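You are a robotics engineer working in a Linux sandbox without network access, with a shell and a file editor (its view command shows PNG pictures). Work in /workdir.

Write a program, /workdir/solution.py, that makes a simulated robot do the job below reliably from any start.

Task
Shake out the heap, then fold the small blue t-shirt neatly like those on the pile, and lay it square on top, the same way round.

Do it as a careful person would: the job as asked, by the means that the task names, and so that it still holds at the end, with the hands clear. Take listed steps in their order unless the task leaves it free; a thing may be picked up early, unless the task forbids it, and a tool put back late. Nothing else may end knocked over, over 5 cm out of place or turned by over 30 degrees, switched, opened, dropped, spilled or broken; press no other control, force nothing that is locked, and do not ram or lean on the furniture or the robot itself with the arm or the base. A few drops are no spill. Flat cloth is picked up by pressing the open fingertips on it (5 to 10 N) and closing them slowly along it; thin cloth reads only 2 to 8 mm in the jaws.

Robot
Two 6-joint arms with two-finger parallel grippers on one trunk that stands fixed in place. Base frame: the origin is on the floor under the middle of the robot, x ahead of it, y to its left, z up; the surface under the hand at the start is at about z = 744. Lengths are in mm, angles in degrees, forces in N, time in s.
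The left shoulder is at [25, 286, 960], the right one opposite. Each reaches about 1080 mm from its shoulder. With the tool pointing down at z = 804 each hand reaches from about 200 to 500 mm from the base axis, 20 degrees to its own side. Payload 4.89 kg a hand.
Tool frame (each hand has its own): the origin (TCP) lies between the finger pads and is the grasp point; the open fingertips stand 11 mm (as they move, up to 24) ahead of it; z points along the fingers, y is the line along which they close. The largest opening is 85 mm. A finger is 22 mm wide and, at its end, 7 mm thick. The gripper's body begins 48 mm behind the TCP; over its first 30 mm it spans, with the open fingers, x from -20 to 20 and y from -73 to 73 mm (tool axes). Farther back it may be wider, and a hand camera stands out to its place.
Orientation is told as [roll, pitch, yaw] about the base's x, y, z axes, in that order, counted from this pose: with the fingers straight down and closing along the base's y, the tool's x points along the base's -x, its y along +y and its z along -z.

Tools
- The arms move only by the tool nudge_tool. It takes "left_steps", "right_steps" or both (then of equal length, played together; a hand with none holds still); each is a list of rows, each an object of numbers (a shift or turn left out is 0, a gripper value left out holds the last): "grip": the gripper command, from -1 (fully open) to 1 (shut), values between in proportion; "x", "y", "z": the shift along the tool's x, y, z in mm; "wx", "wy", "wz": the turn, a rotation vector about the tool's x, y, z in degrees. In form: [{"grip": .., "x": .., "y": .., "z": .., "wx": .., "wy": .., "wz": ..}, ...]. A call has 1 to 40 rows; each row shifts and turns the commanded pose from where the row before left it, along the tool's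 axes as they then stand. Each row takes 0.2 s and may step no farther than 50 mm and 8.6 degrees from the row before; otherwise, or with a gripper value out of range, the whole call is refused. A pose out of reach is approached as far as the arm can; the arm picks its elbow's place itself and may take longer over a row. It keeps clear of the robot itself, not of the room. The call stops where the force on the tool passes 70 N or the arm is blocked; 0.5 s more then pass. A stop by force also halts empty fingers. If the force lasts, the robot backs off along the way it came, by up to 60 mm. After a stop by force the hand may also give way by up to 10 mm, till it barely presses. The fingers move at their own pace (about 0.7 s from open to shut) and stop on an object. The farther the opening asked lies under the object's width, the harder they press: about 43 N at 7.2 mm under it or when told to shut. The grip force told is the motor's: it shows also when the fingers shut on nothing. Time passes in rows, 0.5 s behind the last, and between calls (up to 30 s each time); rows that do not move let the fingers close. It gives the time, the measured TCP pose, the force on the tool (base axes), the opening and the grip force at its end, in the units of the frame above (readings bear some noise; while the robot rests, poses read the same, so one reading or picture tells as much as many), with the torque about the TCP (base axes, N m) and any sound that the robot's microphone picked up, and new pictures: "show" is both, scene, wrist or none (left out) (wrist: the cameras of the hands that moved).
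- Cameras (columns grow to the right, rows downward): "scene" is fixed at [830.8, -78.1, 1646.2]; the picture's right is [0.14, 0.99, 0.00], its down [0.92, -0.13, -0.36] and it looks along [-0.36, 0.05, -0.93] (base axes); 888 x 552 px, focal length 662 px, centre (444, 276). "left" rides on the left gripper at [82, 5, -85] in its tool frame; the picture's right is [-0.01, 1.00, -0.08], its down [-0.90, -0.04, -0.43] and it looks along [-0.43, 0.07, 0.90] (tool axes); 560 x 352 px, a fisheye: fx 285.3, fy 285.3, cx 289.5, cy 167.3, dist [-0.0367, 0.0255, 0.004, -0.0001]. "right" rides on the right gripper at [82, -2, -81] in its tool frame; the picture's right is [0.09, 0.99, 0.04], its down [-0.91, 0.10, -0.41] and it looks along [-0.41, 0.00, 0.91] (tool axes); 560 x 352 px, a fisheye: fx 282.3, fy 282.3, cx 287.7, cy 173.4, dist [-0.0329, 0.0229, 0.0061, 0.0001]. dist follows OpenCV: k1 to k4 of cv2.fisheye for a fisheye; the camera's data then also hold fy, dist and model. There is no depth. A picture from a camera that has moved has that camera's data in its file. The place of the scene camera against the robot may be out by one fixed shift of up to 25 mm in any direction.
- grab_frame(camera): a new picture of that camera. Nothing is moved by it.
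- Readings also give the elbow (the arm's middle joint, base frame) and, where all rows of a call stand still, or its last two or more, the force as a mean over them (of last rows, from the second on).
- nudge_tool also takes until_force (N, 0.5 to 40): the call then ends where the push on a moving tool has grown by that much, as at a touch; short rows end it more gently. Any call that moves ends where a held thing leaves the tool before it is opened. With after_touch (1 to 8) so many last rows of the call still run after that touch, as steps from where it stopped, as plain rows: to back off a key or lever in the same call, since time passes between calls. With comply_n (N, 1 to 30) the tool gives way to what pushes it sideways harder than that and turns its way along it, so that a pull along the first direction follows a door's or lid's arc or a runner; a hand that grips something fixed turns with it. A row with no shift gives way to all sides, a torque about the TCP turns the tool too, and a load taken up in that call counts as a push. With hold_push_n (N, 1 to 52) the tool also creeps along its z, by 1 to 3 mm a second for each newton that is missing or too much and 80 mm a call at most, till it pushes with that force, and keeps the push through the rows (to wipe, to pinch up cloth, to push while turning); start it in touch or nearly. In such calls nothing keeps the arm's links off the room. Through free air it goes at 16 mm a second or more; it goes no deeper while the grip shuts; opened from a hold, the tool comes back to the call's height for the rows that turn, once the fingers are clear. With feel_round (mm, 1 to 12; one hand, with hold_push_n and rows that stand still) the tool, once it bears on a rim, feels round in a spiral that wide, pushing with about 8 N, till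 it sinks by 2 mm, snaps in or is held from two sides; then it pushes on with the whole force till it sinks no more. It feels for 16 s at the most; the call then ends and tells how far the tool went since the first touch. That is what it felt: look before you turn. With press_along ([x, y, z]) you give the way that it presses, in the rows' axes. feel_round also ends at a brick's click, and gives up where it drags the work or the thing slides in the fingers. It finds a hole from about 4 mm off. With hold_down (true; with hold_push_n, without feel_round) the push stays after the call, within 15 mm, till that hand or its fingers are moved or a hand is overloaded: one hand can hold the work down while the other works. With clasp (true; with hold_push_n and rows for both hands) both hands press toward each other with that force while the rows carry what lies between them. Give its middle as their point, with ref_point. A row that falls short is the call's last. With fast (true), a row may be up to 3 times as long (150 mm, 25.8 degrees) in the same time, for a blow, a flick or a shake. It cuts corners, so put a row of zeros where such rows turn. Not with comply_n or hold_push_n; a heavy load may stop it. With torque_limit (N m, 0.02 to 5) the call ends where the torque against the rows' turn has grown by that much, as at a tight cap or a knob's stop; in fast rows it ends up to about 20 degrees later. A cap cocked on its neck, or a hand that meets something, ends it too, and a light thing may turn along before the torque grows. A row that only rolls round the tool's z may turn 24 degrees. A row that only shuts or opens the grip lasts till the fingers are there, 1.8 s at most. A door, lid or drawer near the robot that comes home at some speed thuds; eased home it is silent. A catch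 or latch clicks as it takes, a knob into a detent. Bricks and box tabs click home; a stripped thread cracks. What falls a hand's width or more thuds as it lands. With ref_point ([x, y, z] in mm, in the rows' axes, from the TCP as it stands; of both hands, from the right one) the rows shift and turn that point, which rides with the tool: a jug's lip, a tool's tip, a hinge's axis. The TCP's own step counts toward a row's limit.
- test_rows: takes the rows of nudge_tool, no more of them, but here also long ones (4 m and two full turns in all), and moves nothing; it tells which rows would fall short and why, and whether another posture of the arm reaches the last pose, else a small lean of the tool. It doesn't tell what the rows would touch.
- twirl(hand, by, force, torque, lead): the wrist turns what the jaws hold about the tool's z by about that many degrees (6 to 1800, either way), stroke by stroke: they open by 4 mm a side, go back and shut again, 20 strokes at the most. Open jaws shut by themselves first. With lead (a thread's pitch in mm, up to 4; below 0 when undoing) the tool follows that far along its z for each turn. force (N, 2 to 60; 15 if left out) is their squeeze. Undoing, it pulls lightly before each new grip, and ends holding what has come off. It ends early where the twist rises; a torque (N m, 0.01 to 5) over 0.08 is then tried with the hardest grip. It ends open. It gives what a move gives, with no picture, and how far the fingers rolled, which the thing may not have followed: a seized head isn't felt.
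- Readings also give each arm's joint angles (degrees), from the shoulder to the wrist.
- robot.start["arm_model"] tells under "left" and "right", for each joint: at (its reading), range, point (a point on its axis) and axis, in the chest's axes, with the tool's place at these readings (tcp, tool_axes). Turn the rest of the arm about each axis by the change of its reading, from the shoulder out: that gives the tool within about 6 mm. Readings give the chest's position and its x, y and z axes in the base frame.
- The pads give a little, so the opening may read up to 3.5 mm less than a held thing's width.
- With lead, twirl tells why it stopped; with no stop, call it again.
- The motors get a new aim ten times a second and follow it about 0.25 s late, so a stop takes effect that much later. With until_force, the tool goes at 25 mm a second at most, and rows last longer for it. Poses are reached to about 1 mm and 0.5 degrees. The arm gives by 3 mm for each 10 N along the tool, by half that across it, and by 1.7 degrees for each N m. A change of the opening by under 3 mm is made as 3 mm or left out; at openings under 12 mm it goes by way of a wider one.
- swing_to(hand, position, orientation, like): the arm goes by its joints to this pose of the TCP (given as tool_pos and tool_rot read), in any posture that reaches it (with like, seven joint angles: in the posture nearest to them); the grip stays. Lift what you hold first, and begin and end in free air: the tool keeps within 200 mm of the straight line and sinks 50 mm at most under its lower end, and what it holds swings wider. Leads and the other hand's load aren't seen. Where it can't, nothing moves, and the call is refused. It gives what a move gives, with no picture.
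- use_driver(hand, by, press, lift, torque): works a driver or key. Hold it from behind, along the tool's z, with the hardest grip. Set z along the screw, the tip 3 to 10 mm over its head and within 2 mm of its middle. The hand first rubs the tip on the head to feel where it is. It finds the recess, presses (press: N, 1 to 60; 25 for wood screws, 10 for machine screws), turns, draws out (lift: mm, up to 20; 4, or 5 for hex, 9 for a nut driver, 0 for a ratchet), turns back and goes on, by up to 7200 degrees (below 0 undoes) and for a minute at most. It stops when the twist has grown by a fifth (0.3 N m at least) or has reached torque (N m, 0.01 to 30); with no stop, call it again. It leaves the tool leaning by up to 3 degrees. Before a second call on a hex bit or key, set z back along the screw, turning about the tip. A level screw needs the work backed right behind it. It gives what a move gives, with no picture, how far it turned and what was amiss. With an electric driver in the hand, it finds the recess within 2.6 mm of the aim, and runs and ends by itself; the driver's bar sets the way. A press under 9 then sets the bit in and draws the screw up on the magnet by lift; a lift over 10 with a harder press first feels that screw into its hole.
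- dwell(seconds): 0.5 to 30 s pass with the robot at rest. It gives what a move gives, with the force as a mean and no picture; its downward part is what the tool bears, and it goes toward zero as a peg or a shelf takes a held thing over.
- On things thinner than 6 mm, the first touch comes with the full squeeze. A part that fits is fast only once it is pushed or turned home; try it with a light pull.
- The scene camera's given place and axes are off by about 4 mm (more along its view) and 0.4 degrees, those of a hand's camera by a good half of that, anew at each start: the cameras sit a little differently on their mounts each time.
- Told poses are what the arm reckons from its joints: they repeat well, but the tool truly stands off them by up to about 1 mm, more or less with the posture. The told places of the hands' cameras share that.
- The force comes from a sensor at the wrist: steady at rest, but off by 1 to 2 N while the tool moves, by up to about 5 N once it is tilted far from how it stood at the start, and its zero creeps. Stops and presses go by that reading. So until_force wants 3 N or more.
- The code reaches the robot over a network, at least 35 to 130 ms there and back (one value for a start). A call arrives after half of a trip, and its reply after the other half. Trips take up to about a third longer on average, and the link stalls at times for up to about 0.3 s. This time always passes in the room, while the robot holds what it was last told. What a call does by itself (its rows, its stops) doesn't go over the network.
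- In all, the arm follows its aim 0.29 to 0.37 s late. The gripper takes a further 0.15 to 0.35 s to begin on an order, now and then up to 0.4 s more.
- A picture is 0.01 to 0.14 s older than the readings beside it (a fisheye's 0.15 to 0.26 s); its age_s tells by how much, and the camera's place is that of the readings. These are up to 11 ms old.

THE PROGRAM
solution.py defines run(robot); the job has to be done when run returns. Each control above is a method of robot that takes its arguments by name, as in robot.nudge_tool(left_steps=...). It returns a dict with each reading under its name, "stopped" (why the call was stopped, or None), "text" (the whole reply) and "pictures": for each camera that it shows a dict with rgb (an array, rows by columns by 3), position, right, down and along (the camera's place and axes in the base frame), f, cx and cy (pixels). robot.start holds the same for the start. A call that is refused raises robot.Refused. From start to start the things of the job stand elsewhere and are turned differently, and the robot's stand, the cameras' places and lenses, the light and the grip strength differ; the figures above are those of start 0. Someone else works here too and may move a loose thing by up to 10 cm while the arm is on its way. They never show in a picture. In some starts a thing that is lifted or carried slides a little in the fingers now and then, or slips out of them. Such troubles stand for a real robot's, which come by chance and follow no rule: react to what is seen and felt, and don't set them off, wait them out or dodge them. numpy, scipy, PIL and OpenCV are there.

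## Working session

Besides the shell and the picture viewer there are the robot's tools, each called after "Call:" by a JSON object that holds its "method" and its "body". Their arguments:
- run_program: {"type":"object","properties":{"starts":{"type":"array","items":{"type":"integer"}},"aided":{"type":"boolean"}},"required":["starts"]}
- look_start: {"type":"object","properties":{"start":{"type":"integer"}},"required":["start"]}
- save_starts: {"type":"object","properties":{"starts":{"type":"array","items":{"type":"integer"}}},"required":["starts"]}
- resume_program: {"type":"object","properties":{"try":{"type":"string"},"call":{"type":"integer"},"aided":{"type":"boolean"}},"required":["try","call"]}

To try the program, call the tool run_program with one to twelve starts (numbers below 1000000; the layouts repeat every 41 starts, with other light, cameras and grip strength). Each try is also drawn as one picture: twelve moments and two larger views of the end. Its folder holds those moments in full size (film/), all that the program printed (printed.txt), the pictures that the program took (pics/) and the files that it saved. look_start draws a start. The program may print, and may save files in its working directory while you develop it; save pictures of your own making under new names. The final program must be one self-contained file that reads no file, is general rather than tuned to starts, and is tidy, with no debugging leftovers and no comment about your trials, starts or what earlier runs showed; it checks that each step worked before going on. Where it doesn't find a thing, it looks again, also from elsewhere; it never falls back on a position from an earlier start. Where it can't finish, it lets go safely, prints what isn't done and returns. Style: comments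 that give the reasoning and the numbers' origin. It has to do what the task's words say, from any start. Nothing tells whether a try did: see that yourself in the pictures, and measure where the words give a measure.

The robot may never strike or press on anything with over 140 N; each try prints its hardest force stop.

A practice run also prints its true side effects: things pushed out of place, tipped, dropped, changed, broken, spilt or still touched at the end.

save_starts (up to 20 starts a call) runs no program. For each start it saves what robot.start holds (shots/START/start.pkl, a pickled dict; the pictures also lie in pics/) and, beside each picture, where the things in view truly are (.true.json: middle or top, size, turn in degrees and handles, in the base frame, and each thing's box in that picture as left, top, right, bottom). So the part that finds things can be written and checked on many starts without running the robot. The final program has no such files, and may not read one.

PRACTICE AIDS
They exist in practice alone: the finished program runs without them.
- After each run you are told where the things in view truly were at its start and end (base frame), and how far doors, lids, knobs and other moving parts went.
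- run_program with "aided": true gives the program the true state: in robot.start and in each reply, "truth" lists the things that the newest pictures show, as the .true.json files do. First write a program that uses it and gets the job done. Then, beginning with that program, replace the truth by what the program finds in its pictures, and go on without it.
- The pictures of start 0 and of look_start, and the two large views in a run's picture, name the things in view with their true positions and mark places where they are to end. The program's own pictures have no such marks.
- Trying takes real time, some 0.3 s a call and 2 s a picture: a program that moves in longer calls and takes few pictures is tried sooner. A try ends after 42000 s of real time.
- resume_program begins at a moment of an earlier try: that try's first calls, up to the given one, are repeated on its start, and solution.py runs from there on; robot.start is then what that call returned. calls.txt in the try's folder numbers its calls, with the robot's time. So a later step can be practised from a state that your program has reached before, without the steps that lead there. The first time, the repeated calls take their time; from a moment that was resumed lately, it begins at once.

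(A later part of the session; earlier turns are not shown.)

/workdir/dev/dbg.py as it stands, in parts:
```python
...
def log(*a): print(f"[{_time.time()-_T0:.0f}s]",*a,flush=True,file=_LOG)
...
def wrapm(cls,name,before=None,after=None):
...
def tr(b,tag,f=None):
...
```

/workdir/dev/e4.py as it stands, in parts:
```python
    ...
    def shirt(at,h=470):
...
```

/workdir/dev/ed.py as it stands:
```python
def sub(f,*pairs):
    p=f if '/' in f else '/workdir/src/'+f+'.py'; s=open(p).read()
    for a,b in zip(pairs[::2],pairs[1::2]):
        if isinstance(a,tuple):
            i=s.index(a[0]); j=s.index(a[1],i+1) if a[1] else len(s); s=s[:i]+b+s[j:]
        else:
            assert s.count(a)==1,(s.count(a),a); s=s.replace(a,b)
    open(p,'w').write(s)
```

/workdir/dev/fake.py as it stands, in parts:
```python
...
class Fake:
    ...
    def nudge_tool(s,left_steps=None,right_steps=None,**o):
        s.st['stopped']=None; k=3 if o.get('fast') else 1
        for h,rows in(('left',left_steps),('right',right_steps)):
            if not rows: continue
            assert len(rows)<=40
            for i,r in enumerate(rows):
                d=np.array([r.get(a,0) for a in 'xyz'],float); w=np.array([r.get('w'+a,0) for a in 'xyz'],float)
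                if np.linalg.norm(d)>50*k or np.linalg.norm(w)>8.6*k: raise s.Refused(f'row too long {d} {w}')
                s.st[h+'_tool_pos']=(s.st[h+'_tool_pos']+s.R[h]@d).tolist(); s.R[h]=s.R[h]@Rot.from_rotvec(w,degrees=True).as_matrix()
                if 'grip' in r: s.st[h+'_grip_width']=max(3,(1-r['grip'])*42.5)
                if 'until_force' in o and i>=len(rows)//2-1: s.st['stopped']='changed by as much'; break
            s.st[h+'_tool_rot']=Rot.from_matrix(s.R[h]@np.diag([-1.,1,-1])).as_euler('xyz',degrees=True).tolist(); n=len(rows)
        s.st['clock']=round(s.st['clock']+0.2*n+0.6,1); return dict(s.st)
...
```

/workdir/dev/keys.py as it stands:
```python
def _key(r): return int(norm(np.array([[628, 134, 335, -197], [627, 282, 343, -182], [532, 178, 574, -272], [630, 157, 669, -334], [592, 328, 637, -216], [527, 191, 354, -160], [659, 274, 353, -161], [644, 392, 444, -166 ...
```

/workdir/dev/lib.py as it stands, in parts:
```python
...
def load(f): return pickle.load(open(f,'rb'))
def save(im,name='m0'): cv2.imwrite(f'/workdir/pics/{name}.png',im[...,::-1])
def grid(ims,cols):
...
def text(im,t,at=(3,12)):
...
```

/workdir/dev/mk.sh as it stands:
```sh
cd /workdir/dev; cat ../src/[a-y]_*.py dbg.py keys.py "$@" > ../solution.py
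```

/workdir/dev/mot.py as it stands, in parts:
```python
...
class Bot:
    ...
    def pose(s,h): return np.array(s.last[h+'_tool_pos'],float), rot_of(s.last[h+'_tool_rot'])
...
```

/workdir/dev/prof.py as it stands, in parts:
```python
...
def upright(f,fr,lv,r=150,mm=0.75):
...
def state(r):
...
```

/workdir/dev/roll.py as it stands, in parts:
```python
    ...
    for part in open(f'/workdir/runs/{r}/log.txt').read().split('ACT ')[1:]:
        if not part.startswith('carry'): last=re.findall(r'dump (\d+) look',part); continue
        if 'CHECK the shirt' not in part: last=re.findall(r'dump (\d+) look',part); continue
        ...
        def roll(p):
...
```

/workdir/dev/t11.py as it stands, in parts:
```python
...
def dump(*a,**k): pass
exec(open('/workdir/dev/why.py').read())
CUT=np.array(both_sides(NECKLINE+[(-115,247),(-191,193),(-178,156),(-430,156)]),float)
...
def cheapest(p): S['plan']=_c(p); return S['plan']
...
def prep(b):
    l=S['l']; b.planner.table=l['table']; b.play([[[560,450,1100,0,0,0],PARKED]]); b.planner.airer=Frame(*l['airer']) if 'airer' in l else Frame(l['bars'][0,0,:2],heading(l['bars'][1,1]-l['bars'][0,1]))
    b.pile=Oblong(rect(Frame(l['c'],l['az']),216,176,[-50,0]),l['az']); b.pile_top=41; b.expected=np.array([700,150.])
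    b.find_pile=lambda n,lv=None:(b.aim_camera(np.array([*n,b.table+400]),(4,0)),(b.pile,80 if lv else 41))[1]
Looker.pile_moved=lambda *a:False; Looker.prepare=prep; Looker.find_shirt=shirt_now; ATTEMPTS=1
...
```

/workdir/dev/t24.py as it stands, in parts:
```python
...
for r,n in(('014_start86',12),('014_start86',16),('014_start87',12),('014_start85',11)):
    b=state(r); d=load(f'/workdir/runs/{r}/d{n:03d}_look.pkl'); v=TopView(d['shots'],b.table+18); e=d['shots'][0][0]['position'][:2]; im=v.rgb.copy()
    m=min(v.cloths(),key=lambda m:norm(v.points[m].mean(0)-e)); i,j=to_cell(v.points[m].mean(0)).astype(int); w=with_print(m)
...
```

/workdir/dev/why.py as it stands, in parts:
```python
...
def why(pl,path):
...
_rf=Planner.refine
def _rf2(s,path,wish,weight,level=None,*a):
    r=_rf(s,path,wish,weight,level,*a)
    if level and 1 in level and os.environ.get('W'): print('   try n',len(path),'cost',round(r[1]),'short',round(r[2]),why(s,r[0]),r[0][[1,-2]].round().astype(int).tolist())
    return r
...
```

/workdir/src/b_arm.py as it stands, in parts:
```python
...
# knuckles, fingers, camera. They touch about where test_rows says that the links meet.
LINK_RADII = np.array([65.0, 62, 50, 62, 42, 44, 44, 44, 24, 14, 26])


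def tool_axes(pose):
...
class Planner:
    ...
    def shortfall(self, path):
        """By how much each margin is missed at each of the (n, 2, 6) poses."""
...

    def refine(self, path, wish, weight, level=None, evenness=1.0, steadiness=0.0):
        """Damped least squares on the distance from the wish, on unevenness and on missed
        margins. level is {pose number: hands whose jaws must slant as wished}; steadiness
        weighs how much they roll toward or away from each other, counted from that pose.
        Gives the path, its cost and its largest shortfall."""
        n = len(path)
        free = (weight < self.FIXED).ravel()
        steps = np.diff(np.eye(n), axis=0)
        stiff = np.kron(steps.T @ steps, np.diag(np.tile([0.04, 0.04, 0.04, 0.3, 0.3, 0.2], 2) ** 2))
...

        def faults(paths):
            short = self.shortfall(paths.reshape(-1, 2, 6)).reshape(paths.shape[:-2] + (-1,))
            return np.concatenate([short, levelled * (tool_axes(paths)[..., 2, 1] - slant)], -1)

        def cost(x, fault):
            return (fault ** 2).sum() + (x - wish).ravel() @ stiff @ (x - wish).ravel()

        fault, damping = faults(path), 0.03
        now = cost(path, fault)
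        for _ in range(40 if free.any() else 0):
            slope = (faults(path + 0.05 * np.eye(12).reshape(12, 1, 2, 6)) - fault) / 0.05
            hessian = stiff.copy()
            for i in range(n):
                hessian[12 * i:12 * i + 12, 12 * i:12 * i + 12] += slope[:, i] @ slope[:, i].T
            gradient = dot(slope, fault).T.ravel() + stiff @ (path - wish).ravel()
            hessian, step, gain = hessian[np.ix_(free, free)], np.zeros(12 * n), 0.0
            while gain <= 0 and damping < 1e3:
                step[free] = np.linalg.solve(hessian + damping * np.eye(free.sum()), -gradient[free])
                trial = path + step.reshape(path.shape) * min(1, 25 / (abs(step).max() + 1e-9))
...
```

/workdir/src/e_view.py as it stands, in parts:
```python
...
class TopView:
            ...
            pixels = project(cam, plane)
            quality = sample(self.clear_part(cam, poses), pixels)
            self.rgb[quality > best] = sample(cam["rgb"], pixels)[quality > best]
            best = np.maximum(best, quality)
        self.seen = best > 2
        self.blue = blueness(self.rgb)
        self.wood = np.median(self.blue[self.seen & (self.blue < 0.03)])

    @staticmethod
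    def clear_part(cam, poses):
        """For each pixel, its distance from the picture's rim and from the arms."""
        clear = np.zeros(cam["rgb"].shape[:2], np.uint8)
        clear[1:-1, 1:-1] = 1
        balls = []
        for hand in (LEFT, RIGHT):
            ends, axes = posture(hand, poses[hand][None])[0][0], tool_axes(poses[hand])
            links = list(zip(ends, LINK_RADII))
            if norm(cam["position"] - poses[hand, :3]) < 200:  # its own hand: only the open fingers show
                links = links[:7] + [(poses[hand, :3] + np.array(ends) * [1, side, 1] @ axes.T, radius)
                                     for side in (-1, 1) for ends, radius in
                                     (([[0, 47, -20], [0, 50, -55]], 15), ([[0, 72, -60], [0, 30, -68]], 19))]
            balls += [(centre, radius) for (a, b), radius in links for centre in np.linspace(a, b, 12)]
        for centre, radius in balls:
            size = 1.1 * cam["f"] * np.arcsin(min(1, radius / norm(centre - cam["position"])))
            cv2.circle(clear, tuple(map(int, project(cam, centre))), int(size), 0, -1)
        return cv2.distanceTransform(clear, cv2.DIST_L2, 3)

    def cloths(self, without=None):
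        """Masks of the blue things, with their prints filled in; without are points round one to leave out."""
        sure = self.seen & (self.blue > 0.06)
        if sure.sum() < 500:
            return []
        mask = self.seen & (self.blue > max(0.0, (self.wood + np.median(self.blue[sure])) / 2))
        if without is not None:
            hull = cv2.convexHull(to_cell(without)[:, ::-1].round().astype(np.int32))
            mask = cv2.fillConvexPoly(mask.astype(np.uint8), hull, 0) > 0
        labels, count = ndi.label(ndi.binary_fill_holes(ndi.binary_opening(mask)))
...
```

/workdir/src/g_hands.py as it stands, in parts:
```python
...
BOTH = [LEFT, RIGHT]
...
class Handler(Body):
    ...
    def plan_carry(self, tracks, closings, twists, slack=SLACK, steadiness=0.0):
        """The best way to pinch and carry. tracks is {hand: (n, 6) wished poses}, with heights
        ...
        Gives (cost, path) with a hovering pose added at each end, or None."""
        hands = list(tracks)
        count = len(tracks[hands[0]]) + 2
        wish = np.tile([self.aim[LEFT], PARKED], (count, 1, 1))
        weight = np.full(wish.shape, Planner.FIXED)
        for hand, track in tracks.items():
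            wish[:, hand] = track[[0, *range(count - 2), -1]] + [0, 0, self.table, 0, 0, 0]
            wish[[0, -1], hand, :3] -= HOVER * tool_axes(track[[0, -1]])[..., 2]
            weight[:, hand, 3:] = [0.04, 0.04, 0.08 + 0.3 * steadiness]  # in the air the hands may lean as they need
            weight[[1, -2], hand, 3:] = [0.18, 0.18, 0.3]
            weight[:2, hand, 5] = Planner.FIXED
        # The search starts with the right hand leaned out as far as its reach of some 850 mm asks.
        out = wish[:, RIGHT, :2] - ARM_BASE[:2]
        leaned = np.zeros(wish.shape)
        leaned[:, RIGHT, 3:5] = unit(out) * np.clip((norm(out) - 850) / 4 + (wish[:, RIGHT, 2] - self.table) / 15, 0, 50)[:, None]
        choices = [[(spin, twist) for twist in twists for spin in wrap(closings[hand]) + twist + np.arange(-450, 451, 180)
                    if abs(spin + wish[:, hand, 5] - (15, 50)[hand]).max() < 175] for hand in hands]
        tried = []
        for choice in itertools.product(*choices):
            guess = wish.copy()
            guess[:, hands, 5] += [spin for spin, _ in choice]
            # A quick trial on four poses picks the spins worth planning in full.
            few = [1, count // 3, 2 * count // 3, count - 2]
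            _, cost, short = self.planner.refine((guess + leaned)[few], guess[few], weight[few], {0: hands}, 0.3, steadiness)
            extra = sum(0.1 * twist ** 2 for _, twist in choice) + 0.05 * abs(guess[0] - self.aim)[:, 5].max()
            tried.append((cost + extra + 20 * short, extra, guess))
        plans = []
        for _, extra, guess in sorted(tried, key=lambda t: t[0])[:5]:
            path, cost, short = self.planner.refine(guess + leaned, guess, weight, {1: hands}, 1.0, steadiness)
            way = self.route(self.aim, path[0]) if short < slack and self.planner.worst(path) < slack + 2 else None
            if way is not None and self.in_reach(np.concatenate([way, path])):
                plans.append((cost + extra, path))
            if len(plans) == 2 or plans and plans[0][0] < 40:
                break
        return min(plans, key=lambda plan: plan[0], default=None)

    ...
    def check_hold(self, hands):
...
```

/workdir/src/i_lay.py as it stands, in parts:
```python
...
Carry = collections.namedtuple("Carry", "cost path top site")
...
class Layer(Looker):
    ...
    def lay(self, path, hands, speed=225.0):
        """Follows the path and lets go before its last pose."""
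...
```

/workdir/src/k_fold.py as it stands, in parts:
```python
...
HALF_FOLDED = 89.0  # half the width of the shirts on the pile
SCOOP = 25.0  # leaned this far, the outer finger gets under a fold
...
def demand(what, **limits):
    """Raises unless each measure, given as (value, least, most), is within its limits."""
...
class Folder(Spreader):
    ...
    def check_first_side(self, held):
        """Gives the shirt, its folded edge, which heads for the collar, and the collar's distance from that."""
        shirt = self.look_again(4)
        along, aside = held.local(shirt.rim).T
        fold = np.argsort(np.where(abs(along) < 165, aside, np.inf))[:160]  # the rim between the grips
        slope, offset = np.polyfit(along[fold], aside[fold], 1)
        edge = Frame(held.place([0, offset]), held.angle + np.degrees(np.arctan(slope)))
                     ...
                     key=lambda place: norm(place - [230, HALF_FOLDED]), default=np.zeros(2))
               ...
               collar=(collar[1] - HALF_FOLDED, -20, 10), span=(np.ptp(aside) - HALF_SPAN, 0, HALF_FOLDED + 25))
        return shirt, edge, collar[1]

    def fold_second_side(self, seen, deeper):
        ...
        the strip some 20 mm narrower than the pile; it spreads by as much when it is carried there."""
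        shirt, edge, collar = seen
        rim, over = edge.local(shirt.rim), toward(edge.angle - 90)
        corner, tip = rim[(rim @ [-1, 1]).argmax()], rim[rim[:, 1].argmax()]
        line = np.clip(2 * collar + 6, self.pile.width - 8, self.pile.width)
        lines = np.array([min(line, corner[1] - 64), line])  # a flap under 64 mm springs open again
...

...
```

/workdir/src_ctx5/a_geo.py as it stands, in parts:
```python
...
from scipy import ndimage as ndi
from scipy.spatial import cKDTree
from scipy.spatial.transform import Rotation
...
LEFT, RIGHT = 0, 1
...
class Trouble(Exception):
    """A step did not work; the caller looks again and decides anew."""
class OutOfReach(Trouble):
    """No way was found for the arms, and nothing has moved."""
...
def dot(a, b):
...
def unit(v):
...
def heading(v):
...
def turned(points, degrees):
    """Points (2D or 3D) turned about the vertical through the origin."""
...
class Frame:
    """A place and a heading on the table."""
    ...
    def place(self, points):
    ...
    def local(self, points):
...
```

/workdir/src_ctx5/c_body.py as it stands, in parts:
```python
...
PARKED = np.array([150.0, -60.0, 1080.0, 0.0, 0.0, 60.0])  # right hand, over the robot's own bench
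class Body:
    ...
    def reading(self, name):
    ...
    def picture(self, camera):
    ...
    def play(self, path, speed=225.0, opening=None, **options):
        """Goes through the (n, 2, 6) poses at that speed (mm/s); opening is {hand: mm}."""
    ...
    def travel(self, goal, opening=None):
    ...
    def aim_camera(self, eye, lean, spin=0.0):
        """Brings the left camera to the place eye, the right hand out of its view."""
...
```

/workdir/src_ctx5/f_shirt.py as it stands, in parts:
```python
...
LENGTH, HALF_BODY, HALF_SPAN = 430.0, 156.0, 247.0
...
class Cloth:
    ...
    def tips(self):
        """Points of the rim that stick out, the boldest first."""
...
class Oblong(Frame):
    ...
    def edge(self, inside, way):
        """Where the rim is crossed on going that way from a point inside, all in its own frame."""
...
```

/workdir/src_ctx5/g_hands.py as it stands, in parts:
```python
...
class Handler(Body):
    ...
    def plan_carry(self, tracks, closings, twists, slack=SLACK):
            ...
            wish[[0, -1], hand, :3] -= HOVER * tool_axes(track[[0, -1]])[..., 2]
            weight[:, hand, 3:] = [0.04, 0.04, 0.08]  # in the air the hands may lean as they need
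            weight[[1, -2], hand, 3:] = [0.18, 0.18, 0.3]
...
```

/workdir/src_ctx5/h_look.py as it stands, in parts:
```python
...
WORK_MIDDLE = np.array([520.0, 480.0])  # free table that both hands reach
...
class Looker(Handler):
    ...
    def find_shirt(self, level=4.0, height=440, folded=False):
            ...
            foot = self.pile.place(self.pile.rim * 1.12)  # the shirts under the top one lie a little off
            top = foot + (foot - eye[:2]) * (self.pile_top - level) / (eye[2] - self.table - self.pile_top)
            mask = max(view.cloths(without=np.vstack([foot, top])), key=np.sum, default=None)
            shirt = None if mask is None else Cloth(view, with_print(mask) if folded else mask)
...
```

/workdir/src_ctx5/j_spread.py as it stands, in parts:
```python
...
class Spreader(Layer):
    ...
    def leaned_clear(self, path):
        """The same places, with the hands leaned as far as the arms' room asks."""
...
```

```bash
cd /workdir/dev; export OMP_NUM_THREADS=1; cat > /tmp/p.py <<'E'
from ed import sub
sub('a_geo','from scipy.spatial import cKD','from scipy.linalg import block_diag\nfrom scipy.spatial import cKD')
sub('b_arm',('    def refine(','        def faults('),'''    @staticmethod
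    def ties(path, first):
        """How changes of a path turn the line between the hands in their jaws, counted from one pose."""
        line = unit(path[:, LEFT, :3] - path[:, RIGHT, :3])[:, None, None]
        slopes = np.degrees(line @ (tool_axes(path + NUDGES) - tool_axes(path))) / NUDGES.max()
        turns = block_diag(*slopes.reshape(12, -1, 6).transpose(1, 2, 0)).reshape(len(path), 6, -1)
        return (turns - turns[first]).reshape(-1, path.size)

    def refine(self, path, wish, weight, pinch=0, hands=(), evenness=1.0, steadiness=0.0):
        """Damped least squares on the distance from the wish, on unevenness and on missed margins.
        At the pose numbered pinch the jaws of hands slant as wished, and steadiness weighs how
        they wring the cloth from there on. Gives the path, its cost and its largest shortfall."""
        n = len(path)
        free = (weight < self.FIXED).ravel()
        steps = evenness * np.kron(np.diff(np.eye(n), axis=0), np.diag([0.04, 0.04, 0.04, 0.3, 0.3, 0.2] * 2))
        terms = np.vstack([np.diag(free * weight.ravel()), steps, steadiness * self.ties(wish, pinch)])
        stiff = terms.T @ terms
        levelled, slant = np.zeros((n, 2)), tool_axes(wish)[..., 2, 1]
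        levelled[pinch, list(hands)] = 100.0

''','(faults(path + 0.05 * np.eye(12).reshape(12, 1, 2, 6)) - fault) / 0.05','(faults(path + NUDGES) - fault) / NUDGES.max()',
'''24, 14, 26])
''','''24, 14, 26])
NUDGES = 0.05 * np.eye(12).reshape(12, 1, 2, 6)  # of each number of a pair of poses, for slopes
''')
sub('g_hands','[0.04, 0.04, 0.08 + 0.3 * steadiness]','[0.04, 0.04, 0.08]','{0: hands}, 0.3','0, hands, 0.3','{1: hands}, 1.0','1, hands, 1.0')
sub('/workdir/dev/why.py','level=None,*a):','level=0,*a):','level and 1 in level','level')
sub('h_look','''            top = foot + (foot - eye[:2]) * (self.pile_top - level) / (eye[2] - self.table - self.pile_top)
''','''            tall = self.pile_top + 60  # the shirt itself may lie there
            top = foot + (foot - eye[:2]) * (tall - level) / (eye[2] - self.table - tall)
''')
sub('k_fold',"""Gives the shirt, its folded edge, which heads for the collar, and the collar's distance from that.""","Gives the shirt and its folded edge, which heads for the collar.",
'return shirt, edge, collar[1]','return shirt, edge','shirt, edge, collar = seen','shirt, edge = seen','np.clip(2 * collar + 6, self.pile.width - 8, self.pile.width)','self.pile.width - 8')
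E
PYTHONPATH=. python3 /tmp/p.py; python3 t25.py; cat > wd.py <<'E'
import glob,re,sys
for r in sorted(sum([glob.glob(f'/workdir/runs/{a}_start*') for a in sys.argv[1:]],[])):
    for part in open(r+'/log.txt').read().split('ACT ')[1:]:
        if part.startswith('carry') and 'CHECK the shirt' in part:
            print(r[14:],re.findall(r' w([\d.]+) R.* w([\d.]+)',part[part.index('hold_push'):])[:2],re.search('height=.*',part)[0][:48])
E
python3 wd.py 013 014 | tr -d "'"
```

```text
  68   59 10 -57 cost   59 roll   8  12|   5   7|   5   7|   6   7| pitch  25  25|  76  66|  35  34| tw   3   2|   7   6| [] 1s
  55   60  0 -54 cost   60 roll  11  10|   7   8|   7   8|   7   7| pitch  26  25|  29  28|  26  25| tw   3   1|   5   3| [] 2s
  71   56  9 -26 cost   56 roll   9  11|   5   6|   6   6|   7   7| pitch  25  25|  73  74|  28  35| tw   3   2|   7   7| [] 3s
  76   59 19 -23 cost   59 roll  10  10|   5   6|   6   6|   7   7| pitch  26  25|  73  73|  28  35| tw   3   2|   7   6| [] 2s
  93   89  2 -12 cost   89 roll  15   5|   5   6|   6   6|   6   4| pitch  26  25|  71  73|  25  27| tw   4   0|   8   5| [] 3s
 129   83 14 -10 cost   83 roll  10  11|   5   0|   6   4|   6   7| pitch  25  25|  73  91|  27  36| tw   3   2|   7  10| [] 3s
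  68   77 18  -8 cost   77 roll  10  10|   7   7|   7   7|   6   6| pitch  25  25|  25  39|  17  22| tw   3   2|   4   5| [] 4s
  59   74  7  -7 cost   74 roll   7  13|   7   7|   7   7|   6   7| pitch  25  25|  25  33|  19  25| tw   3   1|   5   4| [] 3s
  87   98 12  -6 cost   98 roll  12   8|   8   7|   8   7|   5   4| pitch  26  25|  25  42|  18  16| tw   4   1|   5   4| [] 3s
  87  114  3  -3 cost  114 roll  11   9|   7   7|   7   7|   6   4| pitch  26  25|  25  33|  25   5| tw   3   1|   5   3| [] 3s
  93  107  8  -2 cost  107 roll   7  13|   7   6|   7   7|   5   7| pitch  25  26|  25  37|   8  26| tw   3   2|   4   5| [] 3s
 113  101 11  -1 cost  101 roll  12   8|   5   6|   6   6|   5   4| pitch  26  25|  73  74|  25  10| tw   3   1|   7   6| [] 3s
  62   71  5  -1 cost   71 roll  10  11|   8   6|   8   7|   7   7| pitch  26  25|  25  46|  24  25| tw   4   1|   5   5| [] 3s
 100  109  1   1 cost  109 roll  12   8|   7   6|   7   7|   4   5| pitch  26  25|  26  38|  12  17| tw   3   2|   4   5| [('apart_Lcam', 1, 2)] 3s
 152  105 16   9 cost  105 roll  10   9|   5   0|   6   4|   4   6| pitch  26  25|  71  92|  30  22| tw   3   1|   7   9| [('apart_Lcam', 1, 2)] 3s
 281  157  4  33 cost  157 roll  16   2|   5   2|   6   2|   6   8| pitch  27  26|  70  94|  36  30| tw   5  20|   8  27| [] 3s
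 182  106  6  33 cost  106 roll  16   4|   5   1|   6   3|   6   7| pitch  26  25|  68  95|  36  29| tw   5   0|   8   7| [] 2s
 257  160 17  40 cost  160 roll  14   5|   5   5|   5   6|   6   8| pitch  26  26|  70  84|  35  32| tw   4  20|   8  25| [('apart_Lcam', 1, 2)] 3s
  -1   75 13  43 cost   75 roll  13   8|   5   5|   6   6|   6   8| pitch  26  25|  67  82|  35  22| tw   4   1|   7   6| [] 3s
  -1  600 15  58 cost  600 roll  24 -14|   6   1|   7   5|   5   8| pitch  29  17|  62  83|  36  39| tw   7  16|   8  18| [('apart_Lcam', 1, 8), ('Lover_cam', 1, 4)] 3s
013_start11 [(5.9, 6.7), (5.9, 6.3)] height=32 overhang=11 longer=12 wider=8 offset=1
013_start12 [(6.5, 5.6), (6.0, 5.3)] height=31 overhang=8 longer=4 wider=10 offset=11
013_start13 [(6.0, 7.2), (5.3, 6.5)] height=34 overhang=11 longer=7 wider=5 offset=9
013_start14 [(7.8, 6.5), (7.8, 5.3)] height=35 overhang=4 longer=6 wider=3 offset=13
013_start16 [(6.0, 8.1), (6.0, 6.9)] height=32 overhang=25! longer=11 wider=20 offset
013_start17 [(6.9, 7.6), (5.9, 6.9)] height=30 overhang=31! longer=-1 wider=26! offse
013_start18 [(4.8, 6.8), (4.4, 6.5)] height=35 overhang=14 longer=8 wider=9 offset=5
013_start8 [(4.5, 6.7), (4.5, 6.4)] height=35 overhang=10 longer=-4 wider=4 offset=4
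013_start9 [(6.8, 6.8), (6.5, 6.0)] height=38 overhang=6 longer=4 wider=-6 offset=13
014_start101 [(7.1, 7.1), (7.1, 6.5)] height=35 overhang=0 longer=-3 wider=-7 along=-1
014_start82 [(5.3, 5.3), (4.3, 5.0)] height=31 overhang=10 longer=-1 wider=15 along=-
014_start83 [(7.6, 6.9), (7.1, 6.0)] height=31 overhang=7 longer=-4 wider=5 along=-7 
014_start84 [(7.3, 7.3), (6.3, 6.3)] height=31 overhang=16 longer=-6 wider=21! along=
014_start84 [(7.3, 6.3), (6.3, 5.9)] height=31 overhang=9 longer=3 wider=8 along=4 as
014_start85 [(6.8, 7.2), (6.4, 6.4)] height=34 overhang=9 longer=5 wider=6 along=-8 a
014_start86 [(3.8, 6.7), (3.5, 3.8)] height=42 overhang=15 longer=4 wider=17 along=-1
014_start87 [(7.3, 5.9), (6.6, 5.2)] height=35 overhang=14 longer=-4 wider=24! along=
014_start87 [(5.9, 5.9), (5.6, 5.2)] height=33 overhang=14 longer=-5 wider=22! along=
014_start87 [(7.3, 4.9), (6.6, 4.5)] height=33 overhang=9 longer=-5 wider=16 along=-5
014_start88 [(6.4, 6.8), (6.0, 6.4)] height=33 overhang=12 longer=0 wider=16 along=-9
014_start89 [(6.8, 5.9), (6.5, 5.9)] height=32 overhang=6 longer=0 wider=5 along=2 as
014_start94 [(7.0, 6.7), (6.7, 6.1)] height=33 overhang=6 longer=1 wider=9 along=-10 
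014_start97 [(5.8, 5.8), (4.7, 4.0)] height=34 overhang=54! longer=1 wider=65! along=
014_start99 [(6.5, 6.8), (6.0, 5.2)] height=31 overhang=26! longer=5 wider=30! along=
014_start99 [(7.2, 7.5), (6.5, 6.5)] height=33 overhang=15 longer=2 wider=21! along=-
014_start99 [(7.2, 6.8), (6.5, 6.5)] height=31 overhang=20! longer=5 wider=17 along=9
014_start99 [(6.8, 7.2), (6.0, 6.5)] height=29 overhang=17 longer=1 wider=17 along=11
```

```bash
cd /workdir/dev; export OMP_NUM_THREADS=1; python3 close.py 014 5 290 86:9 86:10 86:11 88:9 88:10 97:15 97:16 97:17 84:12 84:13
```

```text
(no output)
```

View /workdir/pics/m0.png

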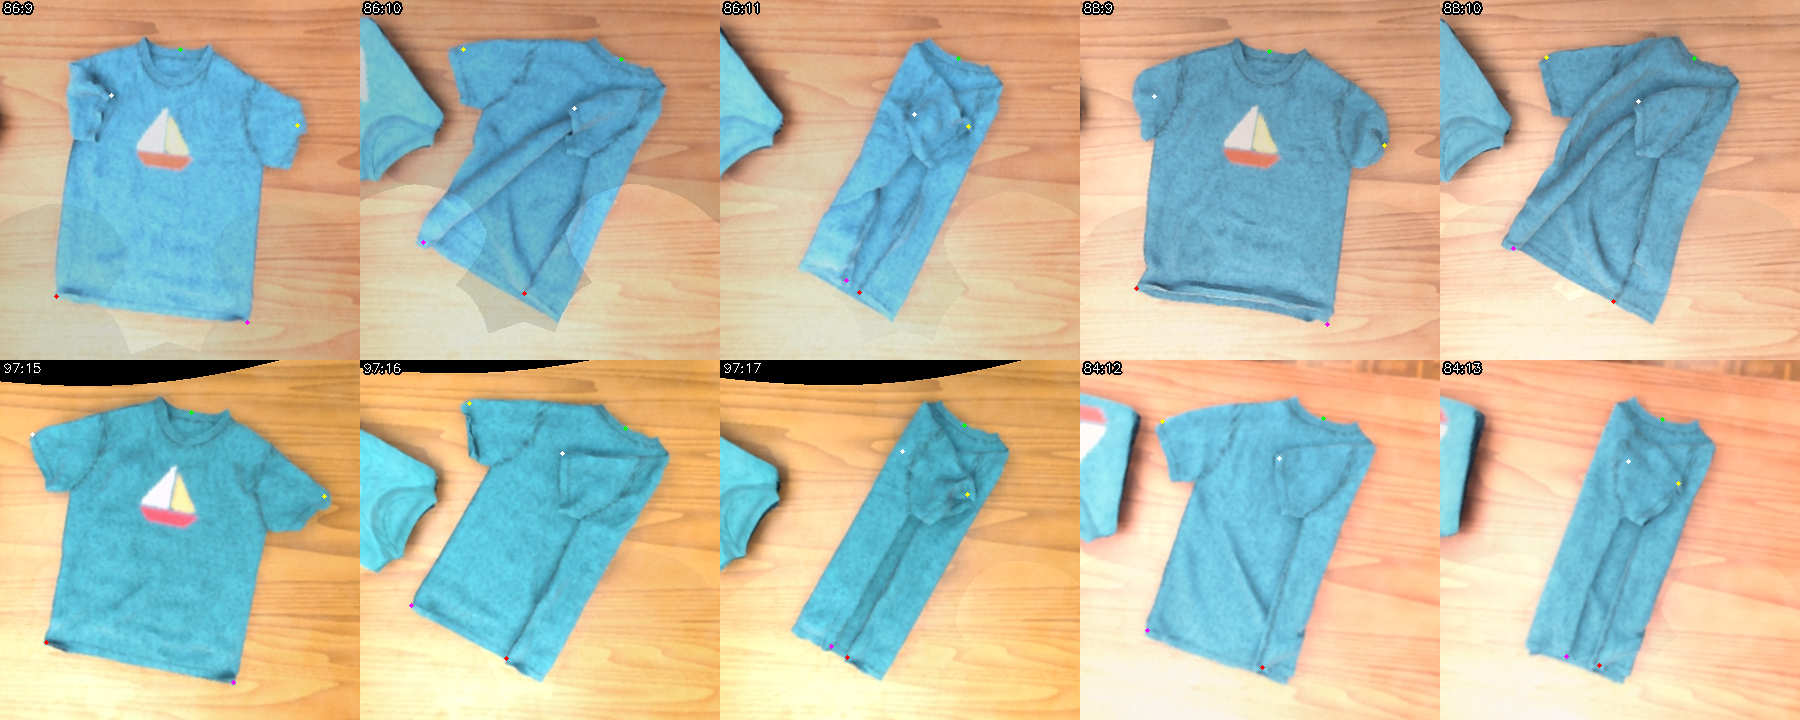

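```bash
cd /workdir/dev; export OMP_NUM_THREADS=1; cat > ff.py <<'E'
"""ff.py RUN..: measures of first folds"""
from prof import *
ims=[]
for r in sorted(sum([glob.glob(f'/workdir/runs/{a}_start*') for a in sys.argv[1:]],[])):
    b=state(r.split('/')[-1])
    for part in open(r+'/log.txt').read().split('ACT ')[1:]:
        if not(part.startswith('first') and 'CHECK the first' in part): continue
        ck=re.search('CHECK the first fold is uneven (.*)',part)[1]; part=part[:part.index('CHECK the first')]; n=int(re.findall(r'dump (\d+) look',part)[-1])
        M=re.findall(r'L (\[[^]]*\]).* w([\d.]+) R (\[[^]]*\]).* w([\d.]+)',part[part.index('hold_push'):]); M=[m for m in M if float(m[1])<15]; L,R=np.array(eval(M[-1][0])),np.array(eval(M[-1][2]))
        d=load(f'{r}/d{n:03d}_look.pkl'); b.shots=lambda *a:d['shots']; b.expected=WORK_MIDDLE; b.pile_moved=lambda *a:0
        import lib; lib.demand=lambda *a,**k:0
        s,e=b.check_first_side(Frame((L+R)[:2]/2,heading(R-L))); rim=e.local(s.rim); side=rim[(abs(rim[:,0]+85)<90)&(rim[:,1]>150),1]
        P=np.array([[eval(m[0]),eval(m[2])] for m in(M[0],M[-1])]); line=unit(P[:,0,:3]-P[:,1,:3])[:,None]; A=tool_axes(P); ro=np.degrees(np.arcsin(dot(A[...,2],line)))*[-1,1]; tw=np.degrees(np.arcsin(dot(A[...,1],line)))
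        tag=r[14:].replace('_start',':')+f':{n}'; print(tag,'side %d %d'%(side.min(),side.max()),'area',round(s.area/1000),'w',M[0][1],M[0][3],M[-1][1],M[-1][3],'roll',*ro.round().astype(int).ravel(),'tw',*tw[0].round().astype(int),re.sub('[a-z]*=','',ck))
        ims.append(text(upright(f'{r}/d{n:03d}_look.pkl',Frame(e.place([15,160]),e.angle),4,250,2.5)[:,20:180].copy(),tag))
save(grid(ims,11))
E
python3 ff.py 012 013 014
```

```text
012:41:13 side 234 241 area 110 w 2.4 3.2 1.9 3.2 roll -3 -1 -1 -3 tw 0 -1 9 -12 96
012:42:10 side 190 276 area 110 w 2.4 5.2 2.4 3.2 roll -5 -5 -3 -7 tw 0 0 3 126! 72
012:43:12 side 243 247 area 113 w 2.7 6.3 2.7 3.1 roll -4 -2 -5 -3 tw 0 0 5 -5 91
012:44:10 side 238 242 area 111 w 2.4 3.5 2.4 3.5 roll -4 -3 -5 -5 tw 0 0 11 -16 83
012:46:12 side 239 245 area 113 w 5.0 2.6 4.3 2.6 roll -2 -2 -1 -9 tw 0 0 9 -7 93
012:47:11 side 239 244 area 108 w 2.4 3.2 1.9 3.2 roll -4 -3 -2 -7 tw 0 0 7 -9 87
012:48:10 side 236 244 area 111 w 5.2 4.7 3.1 4.4 roll -5 -4 -3 -5 tw 0 0 4 -11 89
012:49:10 side 239 245 area 112 w 2.7 5.1 2.7 3.7 roll -6 -7 -2 -7 tw 0 0 4 -10 89
012:51:13 side 224 238 area 108 w 3.1 3.1 3.1 3.1 roll -5 -4 -5 -6 tw 0 0 9 -11 87
012:52:11 side 235 252 area 113 w 2.4 3.6 2.4 3.2 roll -4 -4 -5 -3 tw -1 -1 4 -6 95
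013:10:13 side 172 244 area 100 w 2.4 3.2 1.9 3.2 roll 0 0 -4 -2 tw -1 0 11 1 95
013:10:21 side 212 235 area 97 w 1.9 3.5 1.9 3.5 roll -3 0 -5 -1 tw 0 0 12 -0 88
013:11:11 side 215 241 area 99 w 3.3 3.3 3.3 3.3 roll -1 0 -3 -3 tw -1 0 15 -3 95
013:11:19 side 239 246 area 111 w 3.7 3.3 3.7 3.3 roll -4 -2 -5 -5 tw 0 0 4 -7 82
013:12:10 side 235 248 area 106 w 3.6 3.2 3.2 3.2 roll -3 -2 -5 -4 tw 0 0 2 -2 94
013:13:11 side 242 245 area 112 w 3.1 3.1 3.1 2.9 roll -3 -2 -3 -7 tw 0 0 6 -6 91
013:14:11 side 232 243 area 107 w 4.0 3.1 3.7 3.1 roll -2 0 -3 -2 tw 0 0 9 -17 91
013:15:14 side 218 242 area 101 w 8.2 3.1 2.4 3.1 roll -1 -2 -3 -3 tw 0 0 9 -6 89
013:16:11 side 242 245 area 111 w 6.4 3.7 3.2 3.2 roll -3 -1 -4 -4 tw -1 0 14 -11 91
013:17:11 side 211 249 area 102 w 2.6 3.3 2.6 3.3 roll 0 0 -1 -3 tw 0 0 6 1 96
013:17:19 side 234 243 area 110 w 2.3 3.3 2.0 3.3 roll -2 0 -3 -5 tw 0 0 13 -12 92
013:18:10 side 223 244 area 102 w 2.7 3.2 2.4 3.2 roll -1 0 -2 -3 tw -1 0 10 1 100
013:18:18 side 234 243 area 111 w 2.4 3.2 2.4 3.2 roll -4 -3 -5 -6 tw 0 -1 10 -5 99
013:19:11 side 151 246 area 100 w 7.6 3.7 3.2 3.7 roll -1 0 -1 -2 tw 0 0 16 -8 97
013:8:14 side 239 254 area 111 w 1.9 3.2 1.9 3.2 roll -1 1 0 -4 tw 0 0 22 -20 94
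013:9:12 side 151 231 area 96 w 2.4 3.6 2.4 3.2 roll -2 0 -2 -2 tw 0 0 18 -6 87
013:9:20 side 219 229 area 105 w 2.4 6.5 2.4 3.2 roll -4 -1 -3 -4 tw 0 0 9 -11 79
014:101:12 side 230 240 area 109 w 3.1 3.7 3.1 3.7 roll -5 -2 -2 -3 tw 0 0 4 -8 90
014:82:12 side 238 242 area 112 w 3.6 3.3 3.3 3.3 roll -6 -4 -5 -5 tw -1 0 4 -11 88
014:83:9 side 233 241 area 111 w 5.6 6.0 4.8 3.2 roll -4 -3 -1 -8 tw 0 0 17 -15 97
014:84:12 side 243 248 area 114 w 2.1 7.7 2.1 3.1 roll -4 -2 -5 -4 tw 0 0 9 0 98
014:84:31 side 246 250 area 115 w 7.3 3.1 3.1 3.1 roll -2 -1 -5 -4 tw 0 0 7 -1 96
014:85:9 side 241 251 area 112 w 6.0 3.2 4.0 3.2 roll -3 -2 -5 -2 tw 0 0 4 -12 85
014:86:10 side 243 265 area 114 w 2.6 3.5 2.6 3.2 roll -4 -4 -3 -5 tw 0 0 9 -2 104
014:87:10 side 235 238 area 109 w 2.4 2.4 2.4 2.4 roll -6 -2 -6 -7 tw 0 0 4 -11 87
014:87:31 side 243 246 area 112 w 2.8 2.8 2.4 2.8 roll -4 -2 -5 -6 tw 0 0 4 -4 89
014:87:50 side 248 251 area 115 w 2.1 6.3 2.1 3.1 roll -4 -1 -5 -6 tw 0 0 6 -3 96
014:88:10 side 154 271 area 107 w 2.3 3.2 2.0 3.2 roll -5 -5 -5 -4 tw 0 0 11 -21! 73
014:88:17 side 234 239 area 109 w 2.3 3.2 2.3 3.2 roll -5 -5 -4 -4 tw 0 0 12 -12 80
014:89:9 side 239 243 area 111 w 3.2 3.2 3.2 3.2 roll -4 -4 -2 -5 tw 0 0 4 -10 88
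014:94:11 side 241 245 area 111 w 2.9 3.5 2.6 3.5 roll -4 -2 -5 -5 tw 0 0 18 -12 85
014:97:16 side 244 246 area 112 w 2.9 3.2 2.9 3.2 roll -3 -5 -2 -7 tw 0 0 5 -4 92
014:99:22 side 248 250 area 116 w 2.5 3.5 2.5 3.5 roll -6 -5 -6 -5 tw 0 0 6 -4 96
014:99:37 side 243 248 area 114 w 2.8 3.5 2.5 3.5 roll -5 -5 -4 -5 tw 0 0 6 -8 92
014:99:55 side 245 247 area 114 w 2.5 4.0 2.5 4.0 roll -6 -5 -6 -4 tw 0 0 7 -9 93
014:99:114 side 245 253 area 115 w 2.5 4.0 2.0 3.5 roll -4 -5 -3 -5 tw 0 0 10 -9 99
```

View /workdir/pics/m0.png

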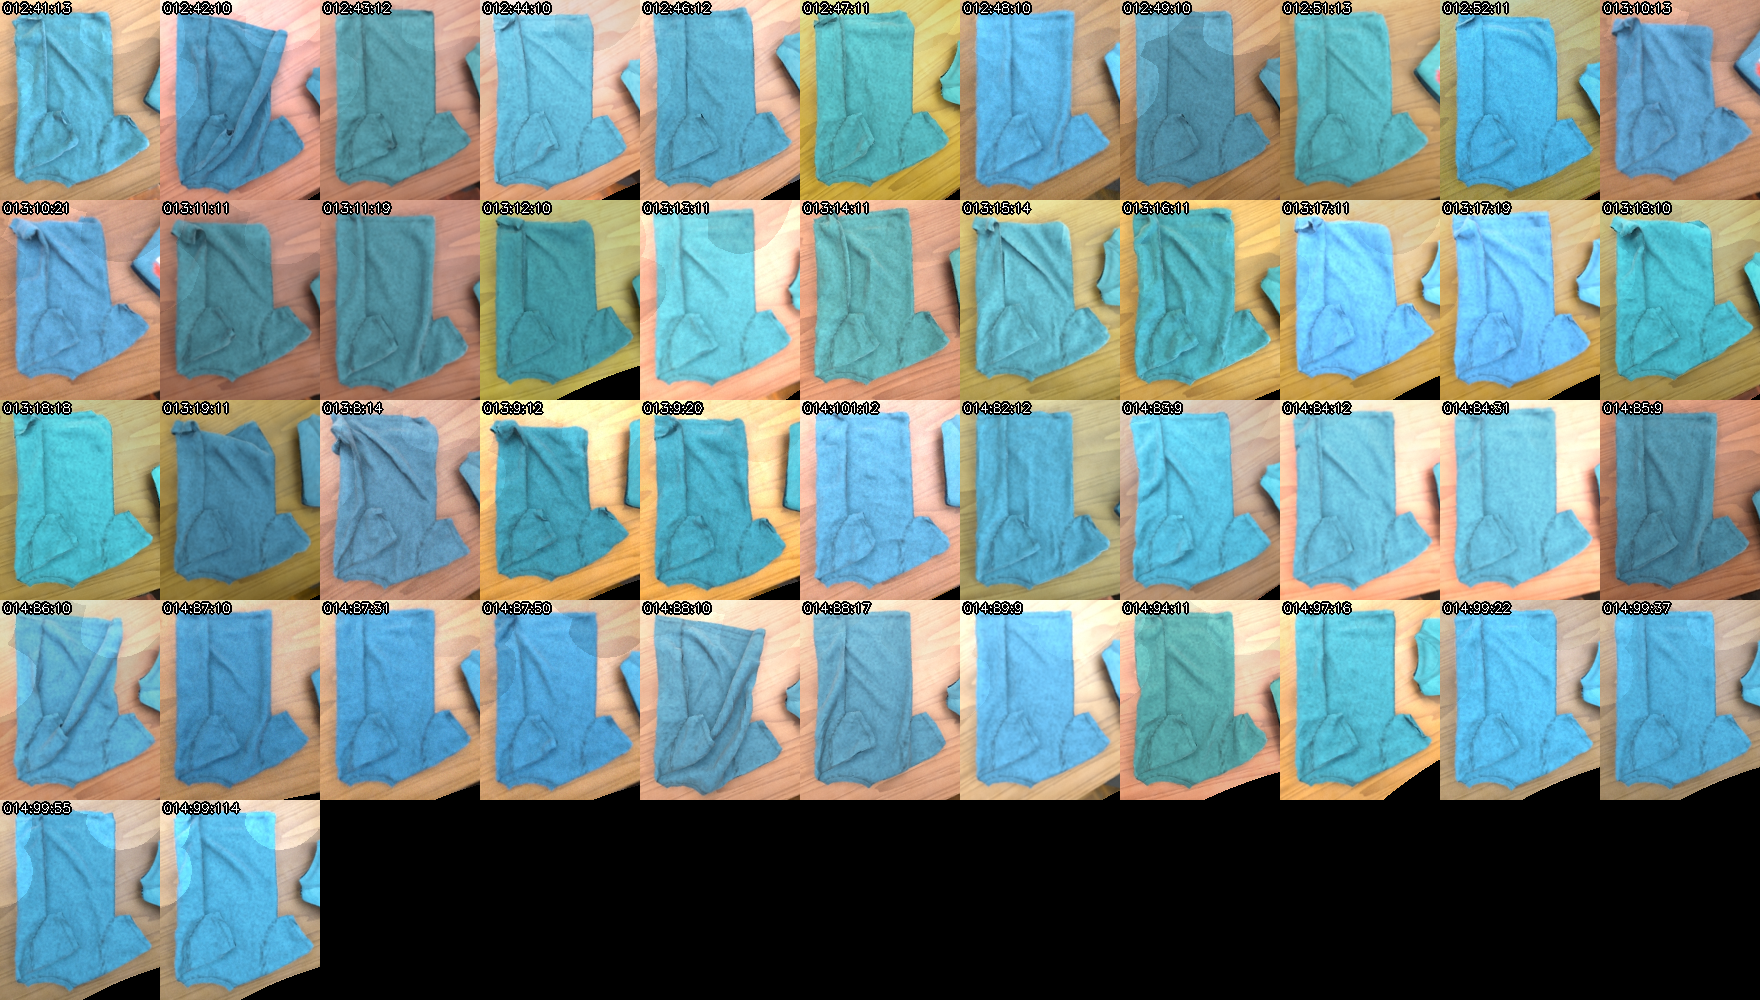

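```bash
cd /workdir/dev; export OMP_NUM_THREADS=1; cat > /tmp/p.py <<'E'
from ed import sub
sub('k_fold','''        self.lay(plan.path[2:], BOTH, 180)
''','''        self.play(plan.path[2:plan.top + 1], 180)
        self.check_hold(BOTH)
        self.lay(plan.path[plan.top + 1:], BOTH, 180)
''',
'''        demand("the first fold is uneven",''','''        rim = edge.local(shirt.rim)
        free_side = rim[abs(rim[:, 0] + 85) < 90, 1].max(initial=0)  # a pleat across the back swings it out
        demand("the first fold is uneven",''',
'''0, HALF_FOLDED + 25))''','''0, HALF_FOLDED + 25),
               side=(free_side - HALF_BODY - HALF_FOLDED, -20, 12))''',
'TOE = 8.0','TOE = 10.0',
('        for steadiness in (0.5','        raise OutOfReach("the pile'),'''        for steadiness in (0.5, 0.3, 0.15, 0):
            plans = []
            for flatter in (0, 0.17):  # degrees per mm of height: held flat, the right wrist stays behind the airer
                poses[..., 3:5] = [turned([[pitch, -toe], [pitch, toe]], packet.angle + turn)
                                   for pitch, toe, turn in zip(SCOOP + flatter * middles[:, 2], toe_in, middles[:, 5])]
                plan = self.plan_carry({h: poses[:, h] for h in BOTH}, dict.fromkeys(BOTH, packet.angle),
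                                       (0, -20, 20), steadiness=steadiness)
                if plan:
                    plans.append(Carry(plan[0] + 60 * bool(flatter), plan[1], len(lift), self.pile))
            if plans:
                return cheapest(plans)
''',
" Gives the path and the number of its pose over the pile.","",
'path, top = self.plan_stacking','_, path, top, _ = self.plan_stacking',
'''        self.play(path[2:top + 1], 120)
''','''        if self.reading("grip_width").min() < 4.2 and not deeper:  # all layers read 4.5 to 8 mm
            raise Trouble("only the outer layers are in the jaws")
        self.play(path[2:top + 1], 120)
''','height=(top - self.pile_top, 10, 50)','height=(top - self.pile_top, 10, 40)')
sub('j_spread','last, hand, layings = None, None, 0','last, hand, layings, misses = None, None, 0, 0',
'shirt.tips() if shirt else []','np.roll(shirt.tips(), -misses, 0) if shirt else []',
'''OutOfReach) else None
''','''OutOfReach) else None
                misses += 1
                if misses == 4:
                    break
''')
E
PYTHONPATH=. python3 /tmp/p.py; cat > e11.py <<'E'
ATTEMPTS=2; LENIENT+=['square on the pile']
def sides(b,c,h=150): dump('side',cams=[b.aim_camera(np.array([*(c+d),b.table+h+50]),l) for d,l in(([0,230],(-20,-55)),)])
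wrapm(Folder,'check_strip',after=lambda s,r,*a:tr(s,'strip',r))
wrapm(Folder,'check_packet',after=lambda s,r,*a:tr(s,'packet',r))
def pat(b):
    for spot in ([-80,50],[-80,-50],[40,-35],[40,35]):
        P=np.array([[[*b.pile.place(spot),b.table+b.pile_top+h,0,0,b.pile.angle],PARKED] for h in(75,55,5)]); P=b.leaned_clear(P)
        b.travel(P[0],opening={LEFT:30}); b.play(P[1:2]); b.play(P[2:],speed=25,until_force=3); b.play(P[:1]); b.picture('left'); t=_TRUTH.get('shirt')
        if t: log('PAT',spot,round(t['top_z']-b.table),round(t['centre'][2]-b.table,1))
def fini(b,r):
    tr(b,'result',b.pile); sides(b,b.pile.origin); log('DONE',b.reply['clock'])
    if _key(b.robot) in (0,2,5,8,13,6):
        with contextlib.suppress(Trouble): pat(b); sides(b,b.pile.origin); tr(b,'patted',b.pile)
wrapm(Folder,'check_stack',after=fini)
E
sed -i 's/max(3,(1-r/max(5,(1-r/' fake.py; sed -i 's/80 if lv else 41/72 if lv else 41/' t11.py; sh mk.sh e11.py; python3 t11.py 0 4 6 | cut -c1-100
```

```text
--- 0
The shirt lies folded on the pile.
draw 2 rough 9 swap 25 hem 53 swap 13 hem 73 first 69 second 101 half 262[[407,436,744,3,-8,-119],[3
--- 4
The shirt lies folded on the pile.
draw 2 rough 12 swap 26 hem 75 swap 52 hem 77 first 102 second 76 half 322[[373,484,743,2,-15,-110],
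--- 6
The shirt lies folded on the pile.
draw 2 rough 11 swap 26 hem 78 swap 101 hem 81 first 121 second 96 half 379[[399,500,740,1,-15,65],[
```

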